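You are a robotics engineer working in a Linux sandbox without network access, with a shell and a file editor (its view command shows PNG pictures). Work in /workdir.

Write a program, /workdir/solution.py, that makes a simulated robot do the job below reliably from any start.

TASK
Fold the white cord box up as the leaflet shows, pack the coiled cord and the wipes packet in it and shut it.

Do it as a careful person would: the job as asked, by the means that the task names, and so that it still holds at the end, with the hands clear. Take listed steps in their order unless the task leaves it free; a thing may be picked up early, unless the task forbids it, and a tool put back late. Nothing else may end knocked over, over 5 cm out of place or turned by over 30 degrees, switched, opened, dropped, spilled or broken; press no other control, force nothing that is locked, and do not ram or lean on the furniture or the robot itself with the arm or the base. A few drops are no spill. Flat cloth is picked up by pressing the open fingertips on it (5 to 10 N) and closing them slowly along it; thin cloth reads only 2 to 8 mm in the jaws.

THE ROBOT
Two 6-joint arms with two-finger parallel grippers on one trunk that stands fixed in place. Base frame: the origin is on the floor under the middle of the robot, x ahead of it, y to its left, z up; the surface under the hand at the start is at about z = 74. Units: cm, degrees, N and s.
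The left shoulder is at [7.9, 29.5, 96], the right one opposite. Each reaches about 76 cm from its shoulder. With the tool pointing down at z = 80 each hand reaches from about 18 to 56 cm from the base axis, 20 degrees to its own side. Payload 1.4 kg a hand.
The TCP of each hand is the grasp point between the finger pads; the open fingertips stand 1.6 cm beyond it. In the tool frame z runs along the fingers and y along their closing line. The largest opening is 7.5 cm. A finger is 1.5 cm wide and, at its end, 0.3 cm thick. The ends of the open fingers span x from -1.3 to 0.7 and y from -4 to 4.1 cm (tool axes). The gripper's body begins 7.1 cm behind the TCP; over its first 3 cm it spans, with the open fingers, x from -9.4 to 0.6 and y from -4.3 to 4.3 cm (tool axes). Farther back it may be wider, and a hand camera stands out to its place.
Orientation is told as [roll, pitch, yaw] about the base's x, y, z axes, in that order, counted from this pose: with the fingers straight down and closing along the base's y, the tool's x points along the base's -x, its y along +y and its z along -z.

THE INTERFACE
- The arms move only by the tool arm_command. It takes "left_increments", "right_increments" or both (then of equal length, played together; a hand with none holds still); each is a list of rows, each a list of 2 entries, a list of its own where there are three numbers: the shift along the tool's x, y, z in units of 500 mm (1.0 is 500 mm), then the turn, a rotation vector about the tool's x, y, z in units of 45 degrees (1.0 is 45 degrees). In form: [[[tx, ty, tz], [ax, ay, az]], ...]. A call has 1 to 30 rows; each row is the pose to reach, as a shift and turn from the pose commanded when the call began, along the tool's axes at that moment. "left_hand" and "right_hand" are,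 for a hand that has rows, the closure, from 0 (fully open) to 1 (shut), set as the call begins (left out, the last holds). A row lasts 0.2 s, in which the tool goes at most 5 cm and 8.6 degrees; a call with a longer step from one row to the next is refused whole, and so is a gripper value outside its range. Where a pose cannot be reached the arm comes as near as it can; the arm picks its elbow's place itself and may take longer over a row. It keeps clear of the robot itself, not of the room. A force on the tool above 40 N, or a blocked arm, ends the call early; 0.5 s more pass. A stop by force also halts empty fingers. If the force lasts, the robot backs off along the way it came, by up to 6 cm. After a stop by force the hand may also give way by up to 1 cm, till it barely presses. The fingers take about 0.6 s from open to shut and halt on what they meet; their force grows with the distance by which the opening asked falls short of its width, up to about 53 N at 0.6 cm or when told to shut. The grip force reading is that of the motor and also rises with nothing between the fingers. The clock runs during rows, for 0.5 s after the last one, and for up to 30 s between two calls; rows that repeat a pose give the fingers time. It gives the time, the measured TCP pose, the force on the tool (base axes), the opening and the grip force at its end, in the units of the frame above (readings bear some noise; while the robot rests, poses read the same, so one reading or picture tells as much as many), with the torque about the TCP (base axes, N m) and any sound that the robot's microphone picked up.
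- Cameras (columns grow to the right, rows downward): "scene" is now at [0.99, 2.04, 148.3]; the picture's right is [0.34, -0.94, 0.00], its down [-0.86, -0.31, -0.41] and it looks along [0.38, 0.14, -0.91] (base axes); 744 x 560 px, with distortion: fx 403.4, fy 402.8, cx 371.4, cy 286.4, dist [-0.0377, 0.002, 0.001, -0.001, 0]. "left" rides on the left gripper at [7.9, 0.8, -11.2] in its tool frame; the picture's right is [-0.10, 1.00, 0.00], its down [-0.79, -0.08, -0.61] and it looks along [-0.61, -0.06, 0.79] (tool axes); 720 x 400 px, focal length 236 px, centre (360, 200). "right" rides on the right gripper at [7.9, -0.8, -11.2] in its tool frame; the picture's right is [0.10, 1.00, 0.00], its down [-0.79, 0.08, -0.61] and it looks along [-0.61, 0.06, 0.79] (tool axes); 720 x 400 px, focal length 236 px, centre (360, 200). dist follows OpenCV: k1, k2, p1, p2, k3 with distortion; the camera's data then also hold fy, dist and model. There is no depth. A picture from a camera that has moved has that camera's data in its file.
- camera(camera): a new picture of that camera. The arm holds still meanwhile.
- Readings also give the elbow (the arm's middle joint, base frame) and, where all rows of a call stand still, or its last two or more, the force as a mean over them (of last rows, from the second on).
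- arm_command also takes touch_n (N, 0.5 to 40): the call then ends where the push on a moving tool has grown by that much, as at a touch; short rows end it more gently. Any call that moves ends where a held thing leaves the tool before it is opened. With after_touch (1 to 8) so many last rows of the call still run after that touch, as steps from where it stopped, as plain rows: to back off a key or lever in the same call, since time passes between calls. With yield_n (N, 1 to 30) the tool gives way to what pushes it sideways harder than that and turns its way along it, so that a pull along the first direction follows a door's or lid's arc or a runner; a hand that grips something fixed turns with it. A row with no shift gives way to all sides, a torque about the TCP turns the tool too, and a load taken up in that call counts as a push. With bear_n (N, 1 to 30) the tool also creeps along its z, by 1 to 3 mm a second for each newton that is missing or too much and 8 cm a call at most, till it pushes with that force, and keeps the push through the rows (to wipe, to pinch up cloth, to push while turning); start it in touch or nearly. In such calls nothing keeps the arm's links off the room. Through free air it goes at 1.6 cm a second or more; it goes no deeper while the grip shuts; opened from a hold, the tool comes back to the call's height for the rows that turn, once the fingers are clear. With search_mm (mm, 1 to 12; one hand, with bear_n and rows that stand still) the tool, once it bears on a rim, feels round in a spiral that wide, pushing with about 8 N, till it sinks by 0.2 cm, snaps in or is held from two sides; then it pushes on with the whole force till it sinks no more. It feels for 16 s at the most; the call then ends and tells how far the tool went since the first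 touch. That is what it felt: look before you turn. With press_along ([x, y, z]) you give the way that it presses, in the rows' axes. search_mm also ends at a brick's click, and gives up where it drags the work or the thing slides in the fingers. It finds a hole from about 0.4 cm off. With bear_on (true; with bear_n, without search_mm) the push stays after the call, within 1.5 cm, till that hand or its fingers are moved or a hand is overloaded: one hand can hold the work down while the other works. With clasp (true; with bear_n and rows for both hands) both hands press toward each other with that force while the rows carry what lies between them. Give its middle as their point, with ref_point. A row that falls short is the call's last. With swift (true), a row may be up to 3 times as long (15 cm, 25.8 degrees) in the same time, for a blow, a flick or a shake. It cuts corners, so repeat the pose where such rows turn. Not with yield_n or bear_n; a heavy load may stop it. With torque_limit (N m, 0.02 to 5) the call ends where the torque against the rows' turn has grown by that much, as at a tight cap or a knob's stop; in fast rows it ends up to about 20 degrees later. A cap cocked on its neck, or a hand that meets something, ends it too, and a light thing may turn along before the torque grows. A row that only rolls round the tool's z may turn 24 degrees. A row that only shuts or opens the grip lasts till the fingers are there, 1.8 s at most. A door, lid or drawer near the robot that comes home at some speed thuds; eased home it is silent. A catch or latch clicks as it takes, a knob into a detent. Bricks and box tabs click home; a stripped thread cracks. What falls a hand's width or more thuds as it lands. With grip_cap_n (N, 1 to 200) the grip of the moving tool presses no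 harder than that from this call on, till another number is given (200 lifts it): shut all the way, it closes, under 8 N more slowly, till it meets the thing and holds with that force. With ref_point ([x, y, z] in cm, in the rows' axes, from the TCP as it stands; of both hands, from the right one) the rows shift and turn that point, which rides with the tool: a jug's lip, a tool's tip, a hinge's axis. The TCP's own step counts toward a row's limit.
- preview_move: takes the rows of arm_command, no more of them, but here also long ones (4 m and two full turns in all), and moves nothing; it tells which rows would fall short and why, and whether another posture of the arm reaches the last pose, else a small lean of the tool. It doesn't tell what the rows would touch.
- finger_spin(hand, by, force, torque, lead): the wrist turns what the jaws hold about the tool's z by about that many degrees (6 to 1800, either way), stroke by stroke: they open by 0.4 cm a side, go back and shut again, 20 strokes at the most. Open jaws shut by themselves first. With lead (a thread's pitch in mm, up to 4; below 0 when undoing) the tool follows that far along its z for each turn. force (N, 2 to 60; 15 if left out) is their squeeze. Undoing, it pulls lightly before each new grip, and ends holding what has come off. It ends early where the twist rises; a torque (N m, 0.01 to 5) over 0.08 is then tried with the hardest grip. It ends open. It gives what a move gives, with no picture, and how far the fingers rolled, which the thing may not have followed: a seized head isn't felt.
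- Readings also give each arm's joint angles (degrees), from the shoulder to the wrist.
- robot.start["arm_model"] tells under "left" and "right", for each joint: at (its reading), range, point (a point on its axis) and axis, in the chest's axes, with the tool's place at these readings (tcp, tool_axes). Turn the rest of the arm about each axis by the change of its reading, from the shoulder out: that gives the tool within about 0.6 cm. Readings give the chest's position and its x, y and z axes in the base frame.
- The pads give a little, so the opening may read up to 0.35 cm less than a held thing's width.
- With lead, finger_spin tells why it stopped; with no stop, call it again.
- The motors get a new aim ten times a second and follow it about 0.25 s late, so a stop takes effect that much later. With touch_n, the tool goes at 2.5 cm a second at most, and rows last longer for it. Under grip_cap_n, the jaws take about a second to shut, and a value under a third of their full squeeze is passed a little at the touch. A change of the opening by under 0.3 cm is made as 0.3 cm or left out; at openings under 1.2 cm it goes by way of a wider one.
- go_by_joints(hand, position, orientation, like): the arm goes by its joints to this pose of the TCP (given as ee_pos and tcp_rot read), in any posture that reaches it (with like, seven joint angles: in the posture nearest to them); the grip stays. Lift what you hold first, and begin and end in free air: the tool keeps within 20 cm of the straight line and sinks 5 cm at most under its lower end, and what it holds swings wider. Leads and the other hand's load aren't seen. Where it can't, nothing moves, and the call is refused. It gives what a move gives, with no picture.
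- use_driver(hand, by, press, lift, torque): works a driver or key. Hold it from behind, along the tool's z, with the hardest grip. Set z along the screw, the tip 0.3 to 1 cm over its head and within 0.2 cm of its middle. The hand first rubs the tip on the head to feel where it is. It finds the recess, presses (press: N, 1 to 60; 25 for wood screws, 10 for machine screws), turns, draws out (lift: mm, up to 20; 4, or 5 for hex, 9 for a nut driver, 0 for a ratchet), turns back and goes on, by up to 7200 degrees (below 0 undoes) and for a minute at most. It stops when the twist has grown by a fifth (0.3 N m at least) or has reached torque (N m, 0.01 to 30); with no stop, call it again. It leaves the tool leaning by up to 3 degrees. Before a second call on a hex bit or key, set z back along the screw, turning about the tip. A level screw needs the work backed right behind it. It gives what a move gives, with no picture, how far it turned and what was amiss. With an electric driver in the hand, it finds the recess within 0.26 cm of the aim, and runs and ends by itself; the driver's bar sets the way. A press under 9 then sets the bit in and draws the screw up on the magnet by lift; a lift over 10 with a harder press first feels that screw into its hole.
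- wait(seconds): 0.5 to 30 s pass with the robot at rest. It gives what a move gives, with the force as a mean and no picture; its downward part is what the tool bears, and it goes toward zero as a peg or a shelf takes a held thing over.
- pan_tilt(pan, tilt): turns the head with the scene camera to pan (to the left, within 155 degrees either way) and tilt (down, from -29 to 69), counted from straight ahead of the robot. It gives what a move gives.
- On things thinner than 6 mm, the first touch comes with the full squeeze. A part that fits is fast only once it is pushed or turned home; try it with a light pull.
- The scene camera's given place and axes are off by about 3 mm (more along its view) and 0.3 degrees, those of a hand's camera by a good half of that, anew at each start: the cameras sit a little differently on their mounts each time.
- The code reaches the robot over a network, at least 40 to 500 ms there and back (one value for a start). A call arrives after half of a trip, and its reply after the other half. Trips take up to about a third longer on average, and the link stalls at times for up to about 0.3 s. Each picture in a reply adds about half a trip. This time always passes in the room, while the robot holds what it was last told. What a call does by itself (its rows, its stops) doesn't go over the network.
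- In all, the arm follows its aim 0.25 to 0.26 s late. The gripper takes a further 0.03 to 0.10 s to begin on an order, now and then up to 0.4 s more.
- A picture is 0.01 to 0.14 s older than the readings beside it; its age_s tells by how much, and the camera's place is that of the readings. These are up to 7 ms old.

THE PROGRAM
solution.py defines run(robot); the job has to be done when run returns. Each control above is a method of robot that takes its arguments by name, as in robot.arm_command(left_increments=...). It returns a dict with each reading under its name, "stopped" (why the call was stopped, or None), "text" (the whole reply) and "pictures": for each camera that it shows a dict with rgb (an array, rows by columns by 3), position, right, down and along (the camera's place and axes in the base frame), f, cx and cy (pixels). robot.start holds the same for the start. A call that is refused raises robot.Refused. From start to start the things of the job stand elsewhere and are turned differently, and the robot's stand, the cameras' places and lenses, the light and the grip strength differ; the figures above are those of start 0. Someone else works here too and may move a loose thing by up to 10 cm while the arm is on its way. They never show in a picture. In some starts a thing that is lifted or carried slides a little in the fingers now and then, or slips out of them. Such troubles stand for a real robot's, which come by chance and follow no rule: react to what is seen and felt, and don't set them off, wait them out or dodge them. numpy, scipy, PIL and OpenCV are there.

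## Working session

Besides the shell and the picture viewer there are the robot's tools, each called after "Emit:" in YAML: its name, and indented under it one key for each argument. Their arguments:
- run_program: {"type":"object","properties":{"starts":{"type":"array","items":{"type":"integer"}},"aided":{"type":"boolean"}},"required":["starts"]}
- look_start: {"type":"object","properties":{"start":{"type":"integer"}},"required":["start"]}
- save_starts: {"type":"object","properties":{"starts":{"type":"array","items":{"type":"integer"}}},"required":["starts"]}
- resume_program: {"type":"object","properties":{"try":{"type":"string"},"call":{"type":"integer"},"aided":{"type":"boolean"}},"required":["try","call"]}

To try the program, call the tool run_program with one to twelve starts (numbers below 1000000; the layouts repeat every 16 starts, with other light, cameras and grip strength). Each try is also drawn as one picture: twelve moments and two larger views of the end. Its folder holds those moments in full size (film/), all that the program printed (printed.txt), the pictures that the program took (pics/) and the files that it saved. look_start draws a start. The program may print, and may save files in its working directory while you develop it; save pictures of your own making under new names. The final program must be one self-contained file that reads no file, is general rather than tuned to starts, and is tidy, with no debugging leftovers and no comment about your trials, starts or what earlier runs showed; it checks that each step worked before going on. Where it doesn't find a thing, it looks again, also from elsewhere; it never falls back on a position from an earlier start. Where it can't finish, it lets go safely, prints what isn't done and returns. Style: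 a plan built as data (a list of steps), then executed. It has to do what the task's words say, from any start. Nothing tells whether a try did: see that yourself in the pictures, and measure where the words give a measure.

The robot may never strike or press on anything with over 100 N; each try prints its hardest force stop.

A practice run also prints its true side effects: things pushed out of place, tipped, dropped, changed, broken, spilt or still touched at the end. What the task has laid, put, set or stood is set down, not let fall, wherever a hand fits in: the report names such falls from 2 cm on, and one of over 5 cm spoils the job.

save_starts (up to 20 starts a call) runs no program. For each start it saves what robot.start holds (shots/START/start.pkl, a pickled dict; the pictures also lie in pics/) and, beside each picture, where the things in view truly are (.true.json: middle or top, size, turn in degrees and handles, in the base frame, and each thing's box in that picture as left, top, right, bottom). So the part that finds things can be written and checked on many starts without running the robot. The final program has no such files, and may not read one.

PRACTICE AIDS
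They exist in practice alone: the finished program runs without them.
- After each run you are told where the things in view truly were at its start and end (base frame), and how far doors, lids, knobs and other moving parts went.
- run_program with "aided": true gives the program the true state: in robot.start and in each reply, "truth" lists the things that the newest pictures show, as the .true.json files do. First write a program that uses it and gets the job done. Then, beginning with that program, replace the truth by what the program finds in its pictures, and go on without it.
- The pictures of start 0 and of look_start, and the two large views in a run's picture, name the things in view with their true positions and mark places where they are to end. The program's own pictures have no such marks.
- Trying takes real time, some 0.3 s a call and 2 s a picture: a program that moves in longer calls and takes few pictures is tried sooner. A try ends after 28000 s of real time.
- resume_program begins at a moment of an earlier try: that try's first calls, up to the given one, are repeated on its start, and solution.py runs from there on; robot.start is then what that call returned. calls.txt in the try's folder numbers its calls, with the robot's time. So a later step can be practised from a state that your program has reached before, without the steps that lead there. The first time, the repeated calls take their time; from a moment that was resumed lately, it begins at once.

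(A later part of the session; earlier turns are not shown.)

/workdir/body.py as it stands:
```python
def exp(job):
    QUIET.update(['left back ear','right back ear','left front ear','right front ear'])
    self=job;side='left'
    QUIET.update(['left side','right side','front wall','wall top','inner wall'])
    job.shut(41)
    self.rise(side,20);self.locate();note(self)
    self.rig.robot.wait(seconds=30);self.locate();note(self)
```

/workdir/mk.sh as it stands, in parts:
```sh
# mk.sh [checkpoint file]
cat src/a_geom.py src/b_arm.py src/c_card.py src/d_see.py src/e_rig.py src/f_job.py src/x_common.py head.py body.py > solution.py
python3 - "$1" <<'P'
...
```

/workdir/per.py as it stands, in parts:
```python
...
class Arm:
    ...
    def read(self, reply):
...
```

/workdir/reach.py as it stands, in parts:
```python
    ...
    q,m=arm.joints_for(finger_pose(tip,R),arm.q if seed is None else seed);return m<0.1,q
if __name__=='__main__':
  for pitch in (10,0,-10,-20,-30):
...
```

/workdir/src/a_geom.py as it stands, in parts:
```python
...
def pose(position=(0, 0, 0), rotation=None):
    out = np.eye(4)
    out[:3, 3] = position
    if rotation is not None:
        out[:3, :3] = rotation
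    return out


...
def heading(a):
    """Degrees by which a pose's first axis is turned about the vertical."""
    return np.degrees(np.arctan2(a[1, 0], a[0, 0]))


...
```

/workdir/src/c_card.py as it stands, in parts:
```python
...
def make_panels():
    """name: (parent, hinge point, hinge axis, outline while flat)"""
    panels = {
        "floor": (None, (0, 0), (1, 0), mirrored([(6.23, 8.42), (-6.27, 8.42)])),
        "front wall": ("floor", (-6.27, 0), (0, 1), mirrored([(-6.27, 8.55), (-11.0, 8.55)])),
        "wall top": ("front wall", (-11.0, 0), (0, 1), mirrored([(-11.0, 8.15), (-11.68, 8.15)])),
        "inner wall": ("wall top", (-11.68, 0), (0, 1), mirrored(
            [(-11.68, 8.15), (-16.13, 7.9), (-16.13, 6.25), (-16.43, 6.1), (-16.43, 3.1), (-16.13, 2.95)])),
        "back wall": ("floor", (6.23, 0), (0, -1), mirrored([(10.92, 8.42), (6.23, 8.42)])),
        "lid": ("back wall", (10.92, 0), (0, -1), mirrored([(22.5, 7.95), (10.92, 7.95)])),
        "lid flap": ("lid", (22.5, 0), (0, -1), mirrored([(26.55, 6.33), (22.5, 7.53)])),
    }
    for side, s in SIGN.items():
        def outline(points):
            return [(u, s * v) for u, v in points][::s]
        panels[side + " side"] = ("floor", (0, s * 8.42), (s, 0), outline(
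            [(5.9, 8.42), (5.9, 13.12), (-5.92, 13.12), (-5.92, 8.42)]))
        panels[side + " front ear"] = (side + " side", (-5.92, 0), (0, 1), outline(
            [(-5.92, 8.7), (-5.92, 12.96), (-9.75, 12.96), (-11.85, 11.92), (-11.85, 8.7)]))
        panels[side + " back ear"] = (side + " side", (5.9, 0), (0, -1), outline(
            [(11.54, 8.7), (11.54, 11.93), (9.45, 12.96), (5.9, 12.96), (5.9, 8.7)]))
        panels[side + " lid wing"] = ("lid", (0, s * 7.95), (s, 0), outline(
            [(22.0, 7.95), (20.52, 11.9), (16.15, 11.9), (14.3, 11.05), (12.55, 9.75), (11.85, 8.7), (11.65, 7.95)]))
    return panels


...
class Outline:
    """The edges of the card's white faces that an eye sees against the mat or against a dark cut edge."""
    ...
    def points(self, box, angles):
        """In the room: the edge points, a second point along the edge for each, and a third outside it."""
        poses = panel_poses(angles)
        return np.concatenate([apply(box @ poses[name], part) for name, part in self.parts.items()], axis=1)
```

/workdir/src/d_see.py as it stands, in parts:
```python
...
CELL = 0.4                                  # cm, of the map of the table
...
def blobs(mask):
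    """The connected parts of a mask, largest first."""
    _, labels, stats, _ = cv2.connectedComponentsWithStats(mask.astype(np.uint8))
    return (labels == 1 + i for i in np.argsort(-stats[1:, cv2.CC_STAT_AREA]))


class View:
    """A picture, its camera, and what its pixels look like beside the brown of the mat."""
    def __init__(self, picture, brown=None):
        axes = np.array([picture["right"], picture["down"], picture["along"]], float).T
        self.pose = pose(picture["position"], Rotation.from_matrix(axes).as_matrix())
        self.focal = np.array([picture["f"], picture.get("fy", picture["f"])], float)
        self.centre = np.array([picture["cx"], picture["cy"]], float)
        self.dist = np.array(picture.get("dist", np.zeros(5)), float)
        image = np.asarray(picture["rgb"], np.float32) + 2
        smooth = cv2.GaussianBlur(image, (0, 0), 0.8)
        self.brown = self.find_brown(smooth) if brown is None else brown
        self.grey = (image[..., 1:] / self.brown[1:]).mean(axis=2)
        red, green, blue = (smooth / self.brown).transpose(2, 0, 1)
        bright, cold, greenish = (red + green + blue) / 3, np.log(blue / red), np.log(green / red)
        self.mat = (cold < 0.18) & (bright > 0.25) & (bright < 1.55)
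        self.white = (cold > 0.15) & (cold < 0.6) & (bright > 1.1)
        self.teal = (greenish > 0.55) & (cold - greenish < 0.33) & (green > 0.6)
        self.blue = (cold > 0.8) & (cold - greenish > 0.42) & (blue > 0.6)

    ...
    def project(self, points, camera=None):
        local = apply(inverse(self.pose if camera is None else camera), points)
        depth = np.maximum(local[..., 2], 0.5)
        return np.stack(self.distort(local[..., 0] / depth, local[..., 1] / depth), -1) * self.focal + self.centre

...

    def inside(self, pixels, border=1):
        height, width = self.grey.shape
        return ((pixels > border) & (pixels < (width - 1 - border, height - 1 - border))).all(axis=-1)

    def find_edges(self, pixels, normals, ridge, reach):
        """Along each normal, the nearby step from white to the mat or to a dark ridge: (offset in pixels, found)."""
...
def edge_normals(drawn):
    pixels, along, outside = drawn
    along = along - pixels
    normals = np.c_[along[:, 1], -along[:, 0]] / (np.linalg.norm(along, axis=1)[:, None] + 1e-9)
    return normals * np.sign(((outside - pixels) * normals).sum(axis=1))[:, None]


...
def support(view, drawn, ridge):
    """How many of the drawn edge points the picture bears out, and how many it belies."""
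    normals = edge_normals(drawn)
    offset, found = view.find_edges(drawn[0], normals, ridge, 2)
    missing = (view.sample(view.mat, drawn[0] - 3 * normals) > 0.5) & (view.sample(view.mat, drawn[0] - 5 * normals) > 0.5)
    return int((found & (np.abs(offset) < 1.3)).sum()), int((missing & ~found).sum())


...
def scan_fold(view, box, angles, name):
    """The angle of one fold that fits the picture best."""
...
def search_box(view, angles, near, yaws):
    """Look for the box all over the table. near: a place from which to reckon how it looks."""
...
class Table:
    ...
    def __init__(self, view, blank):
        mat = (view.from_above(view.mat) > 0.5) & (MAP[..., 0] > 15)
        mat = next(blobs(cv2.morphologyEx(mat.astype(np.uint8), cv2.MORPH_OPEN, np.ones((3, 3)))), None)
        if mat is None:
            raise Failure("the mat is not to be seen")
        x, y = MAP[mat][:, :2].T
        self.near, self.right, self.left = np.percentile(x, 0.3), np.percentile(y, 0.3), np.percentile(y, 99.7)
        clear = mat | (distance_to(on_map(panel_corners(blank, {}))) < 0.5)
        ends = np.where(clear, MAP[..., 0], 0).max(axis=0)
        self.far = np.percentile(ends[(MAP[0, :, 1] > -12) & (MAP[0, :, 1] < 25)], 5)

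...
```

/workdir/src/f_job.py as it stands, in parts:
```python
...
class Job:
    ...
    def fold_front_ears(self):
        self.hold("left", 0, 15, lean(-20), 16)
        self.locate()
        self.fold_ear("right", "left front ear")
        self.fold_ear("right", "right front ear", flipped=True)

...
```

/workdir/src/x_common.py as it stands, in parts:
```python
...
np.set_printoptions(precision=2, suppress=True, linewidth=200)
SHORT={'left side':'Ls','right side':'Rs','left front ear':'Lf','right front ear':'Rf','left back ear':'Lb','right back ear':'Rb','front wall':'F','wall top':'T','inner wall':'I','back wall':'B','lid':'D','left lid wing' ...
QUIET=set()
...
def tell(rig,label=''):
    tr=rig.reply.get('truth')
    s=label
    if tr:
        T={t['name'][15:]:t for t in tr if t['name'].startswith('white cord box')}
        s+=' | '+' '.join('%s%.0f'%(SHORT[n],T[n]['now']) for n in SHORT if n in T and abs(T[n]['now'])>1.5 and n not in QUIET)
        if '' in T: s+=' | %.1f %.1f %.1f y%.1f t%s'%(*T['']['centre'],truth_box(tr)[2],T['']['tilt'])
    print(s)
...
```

View /workdir/v/a.png

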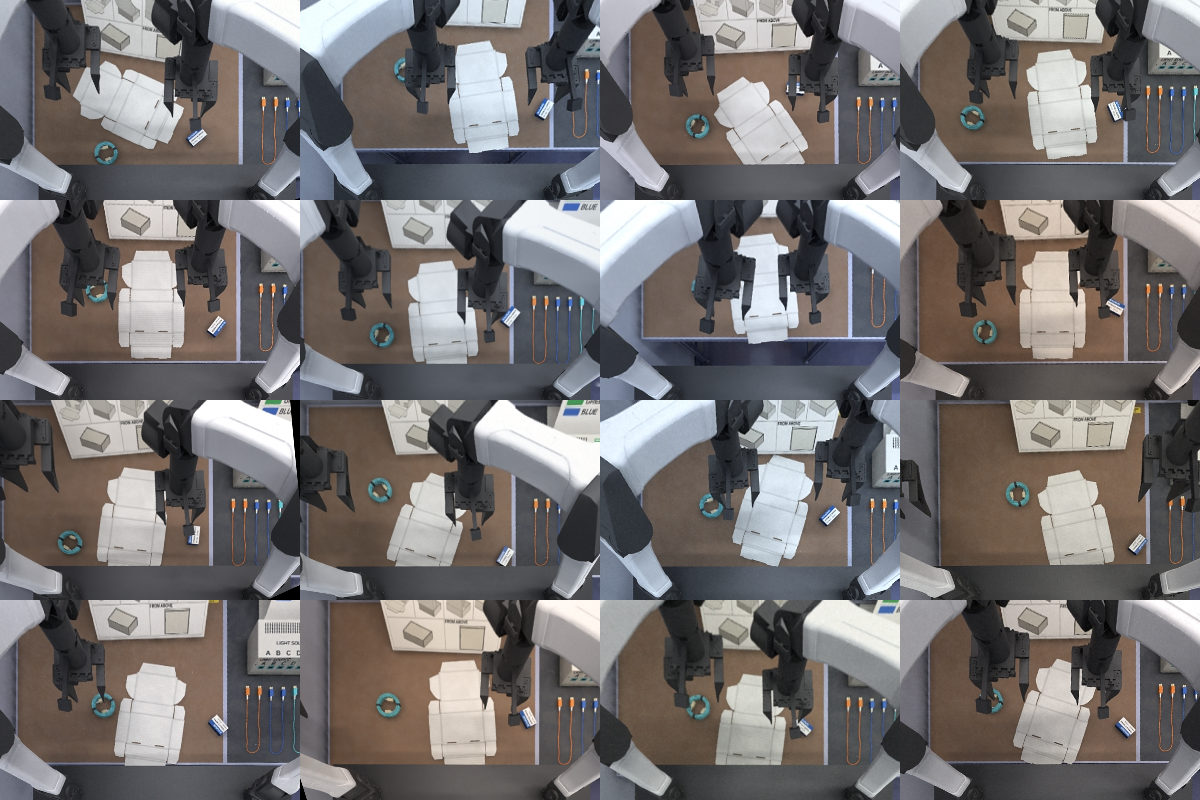

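```bash
cd /workdir && python3 - <<'E'
s=open('src/d_see.py').read()
s=s.replace('''        smooth = cv2.GaussianBlur(image, (0, 0), 0.8)
''','''        smooth = cv2.GaussianBlur(image, (0, 0), 0.8)
        self.size = np.array(image.shape[1::-1])
''').replace('''    def inside(self, pixels, border=1):
        height, width = self.grey.shape
        return ((pixels > border) & (pixels < (width - 1 - border, height - 1 - border))).all(axis=-1)''','''    def inside(self, pixels):
        return ((pixels > 1) & (pixels < self.size - 2)).all(axis=-1)''')
open('src/d_see.py','w').write(s)
E
cat src/a_geom.py src/b_arm.py src/c_card.py src/d_see.py > per.py; python3 t1.py
```

```text
 0 [107.  91.  81.] 0.2s box [ 0.1 -1.1] 0.2 tab 20 46 -30 51  cord [ 0.21 -0.93] wipes (array([ 0.33, -0.9 ]), 0) 0.0s
 1 [106.  95.  87.] 0.2s box [ 1.1  -0.11] 0.0 tab 26 40 1 48  cord None wipes None 0.0s
 2 [118.  97.  85.] 0.2s box [-0.05  0.33] -0.2 tab 20 52 -28 52  cord [-0.   0.3] wipes None 0.0s
 3 [113.  96.  82.] 0.2s box [-0.12 -0.13] 0.3 tab 21 51 -20 57  cord [ 0.14 -0.32] wipes None 0.0s
 4 [113.  92.  80.] 0.2s box [ 0.48 -0.1 ] 0.4 tab 21 0 14 52  cord [0.5  0.01] wipes None 0.0s
 5 [108.  94.  84.] 0.2s box [0.74 0.72] 0.4 tab 20 0 -4 64  cord [0.68 0.95] wipes None 0.0s
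 6 [115. 100.  93.] 0.2s box [-0.02  0.14] 0.3 tab 31 0 23 48  cord None wipes None 0.0s
 7 [118.  91.  73.] 0.2s box [ 0.23 -0.04] 0.3 tab 21 24 -8 57  cord [ 0.2 -0.1] wipes None 0.0s
 8 [113.  93.  79.] 0.2s box [-0.49  0.81] -0.0 tab 19 0 -2 63  cord [-0.3   0.78] wipes None 0.0s
 9 [114.  95.  81.] 0.2s box [-0.57 -0.44] -0.4 tab 19 0 3 61  cord [-0.5  -0.56] wipes None 0.0s
10 [103.  92.  83.] 0.2s box [-0.39  0.45] 0.5 tab 19 37 2 47  cord [-0.25  0.46] wipes None 0.0s
11 [115.  93.  76.] 0.2s box [0.14 0.97] 1.1 tab 19 64 -32 49  cord [0.15 1.28] wipes (array([0.57, 0.75]), 2) 0.0s
12 [118.  98.  85.] 0.2s box [-0.27  0.2 ] -0.0 tab 20 69 -24 58  cord [-0.09  0.26] wipes (array([-0.16, -0.06]), 2) 0.0s
13 [129. 101.  82.] 0.2s box [0.24 0.39] -0.3 tab 20 56 -6 53  cord [0.55 0.45] wipes None 0.0s
14 [106.  89.  74.] 0.2s box [ 0.16 -0.11] -0.2 tab 20 46 -6 57  cord [ 0.31 -0.01] wipes None 0.0s
15 [105.  84.  71.] 0.2s box [0.42 0.07] 0.1 tab 21 47 16 53  cord [ 0.6  -0.01] wipes None 0.0s
```

View /workdir/v/a.png

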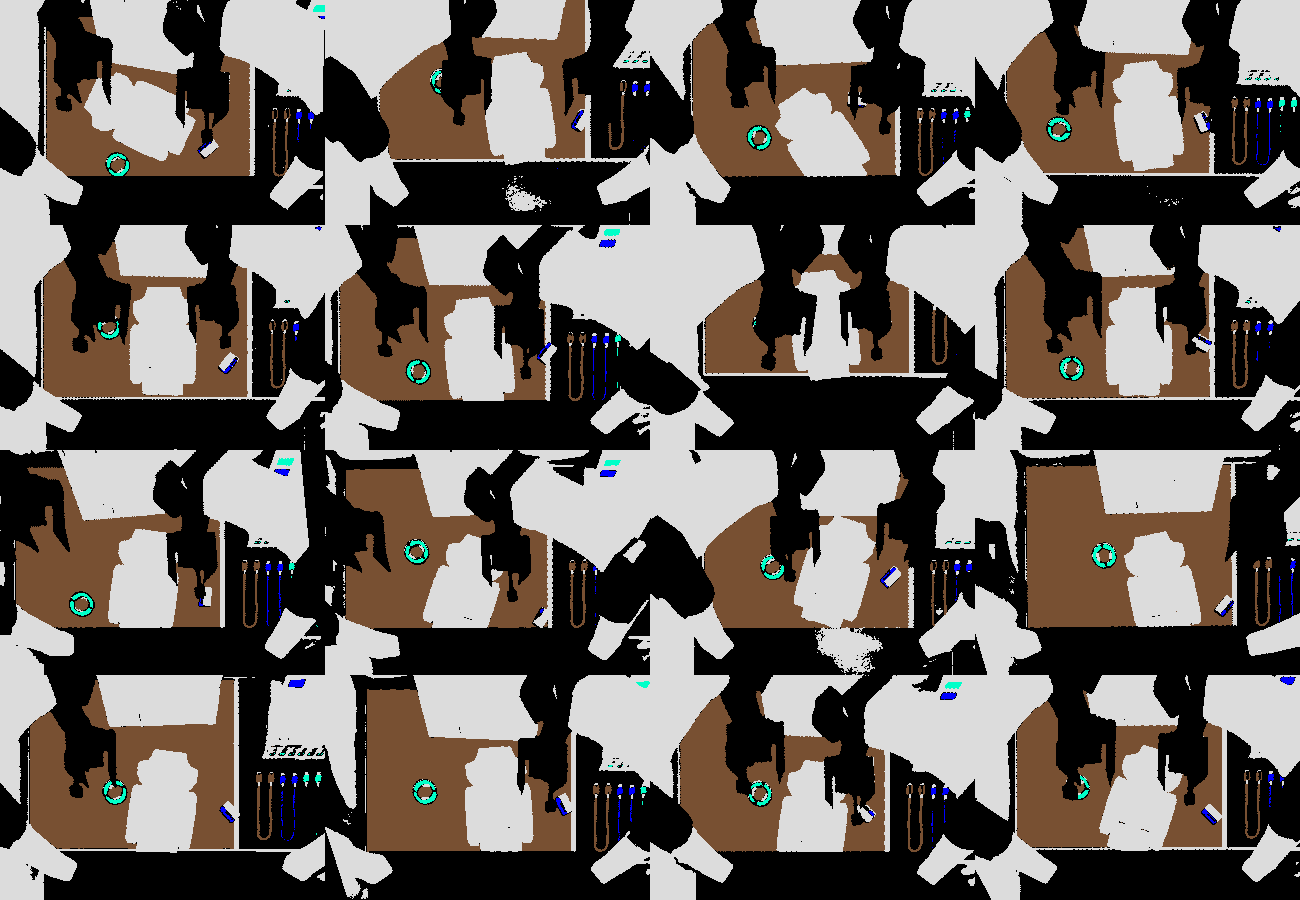

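```bash
cd /workdir && python3 - <<'E'
s=open('src/d_see.py').read()
s=s.replace('''        mat = next(blobs(cv2.morphologyEx(mat.astype(np.uint8), cv2.MORPH_OPEN, np.ones((3, 3)))), None)
        if mat is None:
''','''        mat = cv2.morphologyEx(mat.astype(np.uint8), cv2.MORPH_OPEN, np.ones((3, 3))) > 0
        mat = np.any([np.zeros_like(mat)] + [blob for blob in blobs(mat) if blob.sum() * CELL ** 2 > 60], axis=0)
        if not mat.any():
''')
open('src/d_see.py','w').write(s)
E
cat src/a_geom.py src/b_arm.py src/c_card.py src/d_see.py > per.py
cat > t2.py <<'E'
import pickle,json,time,glob
from per import *
from PIL import Image
np.set_printoptions(precision=2,suppress=True,linewidth=200)
def load(f,brown=None):
    p=json.load(open(f+'.json'));p['rgb']=np.array(Image.open(f+'.png').convert('RGB'));v=View(p,brown);v.rgb=p['rgb'];return v
SH={'left side':'Ls','right side':'Rs','left front ear':'Lf','right front ear':'Rf','left back ear':'Lb','right back ear':'Rb','front wall':'F','wall top':'T','inner wall':'I','back wall':'B','lid':'D','left lid wing':'Lw','right lid wing':'Rw','lid flap':'P'}
LG={v:k for k,v in SH.items()}
def A(**k): return {LG[a]:b for a,b in k.items()}
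def show(v,box,ang,sc=3):
    o=Outline(box,ang,v.pose[:3,3]);d=v.project(o.points(box,ang));n=edge_normals(d);off,f=v.find_edges(d[0],n,o.ridge,2)
    c=d[0].mean(0).astype(int)-(110,100)
    im=cv2.resize(v.rgb[c[1]:c[1]+200,c[0]:c[0]+220],None,fx=sc,fy=sc,interpolation=cv2.INTER_CUBIC)
    for p,ok,r in zip(d[0],f&(abs(off)<1.3),o.ridge):
        cv2.circle(im,tuple(((p-c+.5)*sc-.5).round().astype(int)),1,((0,255,0) if not r else (0,200,255)) if ok else (255,0,0),-1)
    return im
if __name__=='__main__':
    print([load(f[:-4]).brown.round().astype(int).tolist() for f in sorted(glob.glob('runs/009_start4/pics/*left.png'))])
    S=A(Ls=82,Rs=82);BE={**S,**A(Lb=92,Rb=92)};FE={**BE,**A(Lf=88,Rf=88)};FW={**FE,**A(Ls=89,Rs=89,F=89,T=82,I=98)}
    cases=[('035_start4/pics/151',S,['Ls','Rs','Rb','Lb']),('035_start4/pics/174',{**S,**A(Rb=92)},['Rb','Lb']),('038_start4/pics/232',BE,['Rb','Lb','Rf','Lf']),('038_start4/pics/254',BE,['Rs','Ls','Rf','Lf','Lb','Rb']),('038_start4/pics/303',FE,['Rf','Lf','F']),('040_start4/pics/326',FE,['Rf','Lf','F']),('049_start4/pics/424',FW,['F','B']),('052_start4/pics/510',{**FW,**A(B=46,D=0,Lw=88,Rw=88,P=50)},['B','Lw','Rw','P']),('057_start4/pics/594',{**FW,**A(B=88,D=92,Lw=88,Rw=88,P=88)},['D','B'])]
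    T=[]
    for f,ang,names in cases:
        v=load('runs/'+f+'_scene');t0=time.time()
        r=search_box(v,ang,(33,0),range(-30,121,6));t1=time.time()
        if r is None: print(f,'none');continue
        box,a=r;o=Outline(box,a,v.pose[:3,3])
        print(f[:3],f[-3:],box[:2,3],'%.1f'%heading(box),' '.join('%s%.0f'%(SH[k],x) for k,x in a.items()),support(v,v.project(o.points(box,a)),o.ridge),len(o.ridge),'scan',{n:scan_fold(v,box,a,LG[n]) for n in names},'%.1f %.1f'%(t1-t0,time.time()-t1))
        T.append(show(v,box,a))
    while len(T)%3: T.append(T[0]*0)
    cv2.imwrite('v/a.png',np.vstack([np.hstack(T[i:i+3]) for i in range(0,len(T),3)])[...,::-1])
E
python3 t2.py
```

```text
[[109, 91, 77], [96, 80, 68], [123, 103, 87], [99, 83, 70], [96, 80, 68], [100, 83, 71], [101, 85, 72], [109, 92, 78]]
035 151 [32.98  1.17] -3.6 Ls80 Rs82 (183, 0) 245 scan {'Ls': 80.0, 'Rs': 80.0, 'Rb': 4.0, 'Lb': 0.0} 0.1 0.4
035 174 [32.97  1.21] -3.7 Ls80 Rs61 Rb93 (133, 20) 262 scan {'Rb': 92.0, 'Lb': 0.0} 0.2 0.1
038 232 [32.91  1.14] -3.5 Ls73 Rs74 Lb91 Rb92 (217, 4) 284 scan {'Rb': 92.0, 'Lb': 92.0, 'Rf': 0.0, 'Lf': 0.0} 0.2 0.2
038 254 [33.43 -1.11] 89.7 Ls82 Rs83 Lb91 Rb92 (235, 30) 290 scan {'Rs': 80.0, 'Ls': 116.0, 'Rf': 0.0, 'Lf': 104.0, 'Lb': 88.0, 'Rb': 120.0} 0.2 0.4
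038 303 [32.72 -1.03] 87.4 Ls62 Rs83 Lb92 Rb91 Lf98 Rf92 (212, 12) 325 scan {'Rf': 96.0, 'Lf': 12.0, 'F': 0.0} 0.2 0.4
040 326 [32.8  -0.16] 88.3 Ls82 Rs85 Lb89 Rb92 Lf89 Rf88 (171, 1) 310 scan {'Rf': 92.0, 'Lf': 88.0, 'F': 8.0} 0.2 0.4
049 424 [32.55 -0.31] 88.5 Ls89 Rs89 Lb91 Rb90 Lf88 Rf88 F90 T82 I98 (169, 0) 284 scan {'F': 90.0, 'B': 0.0} 0.2 0.6
052 510 [38.5  -6.29] 91.2 Ls88 Rs89 Lb87 Rb92 Lf88 Rf88 F90 T82 I98 B39 D3 Lw88 Rw87 P49 (190, 3) 251 scan {'B': 38.0, 'Lw': 88.0, 'Rw': 88.0, 'P': 96.0} 0.4 0.5
057_start4/pics/594 none
```

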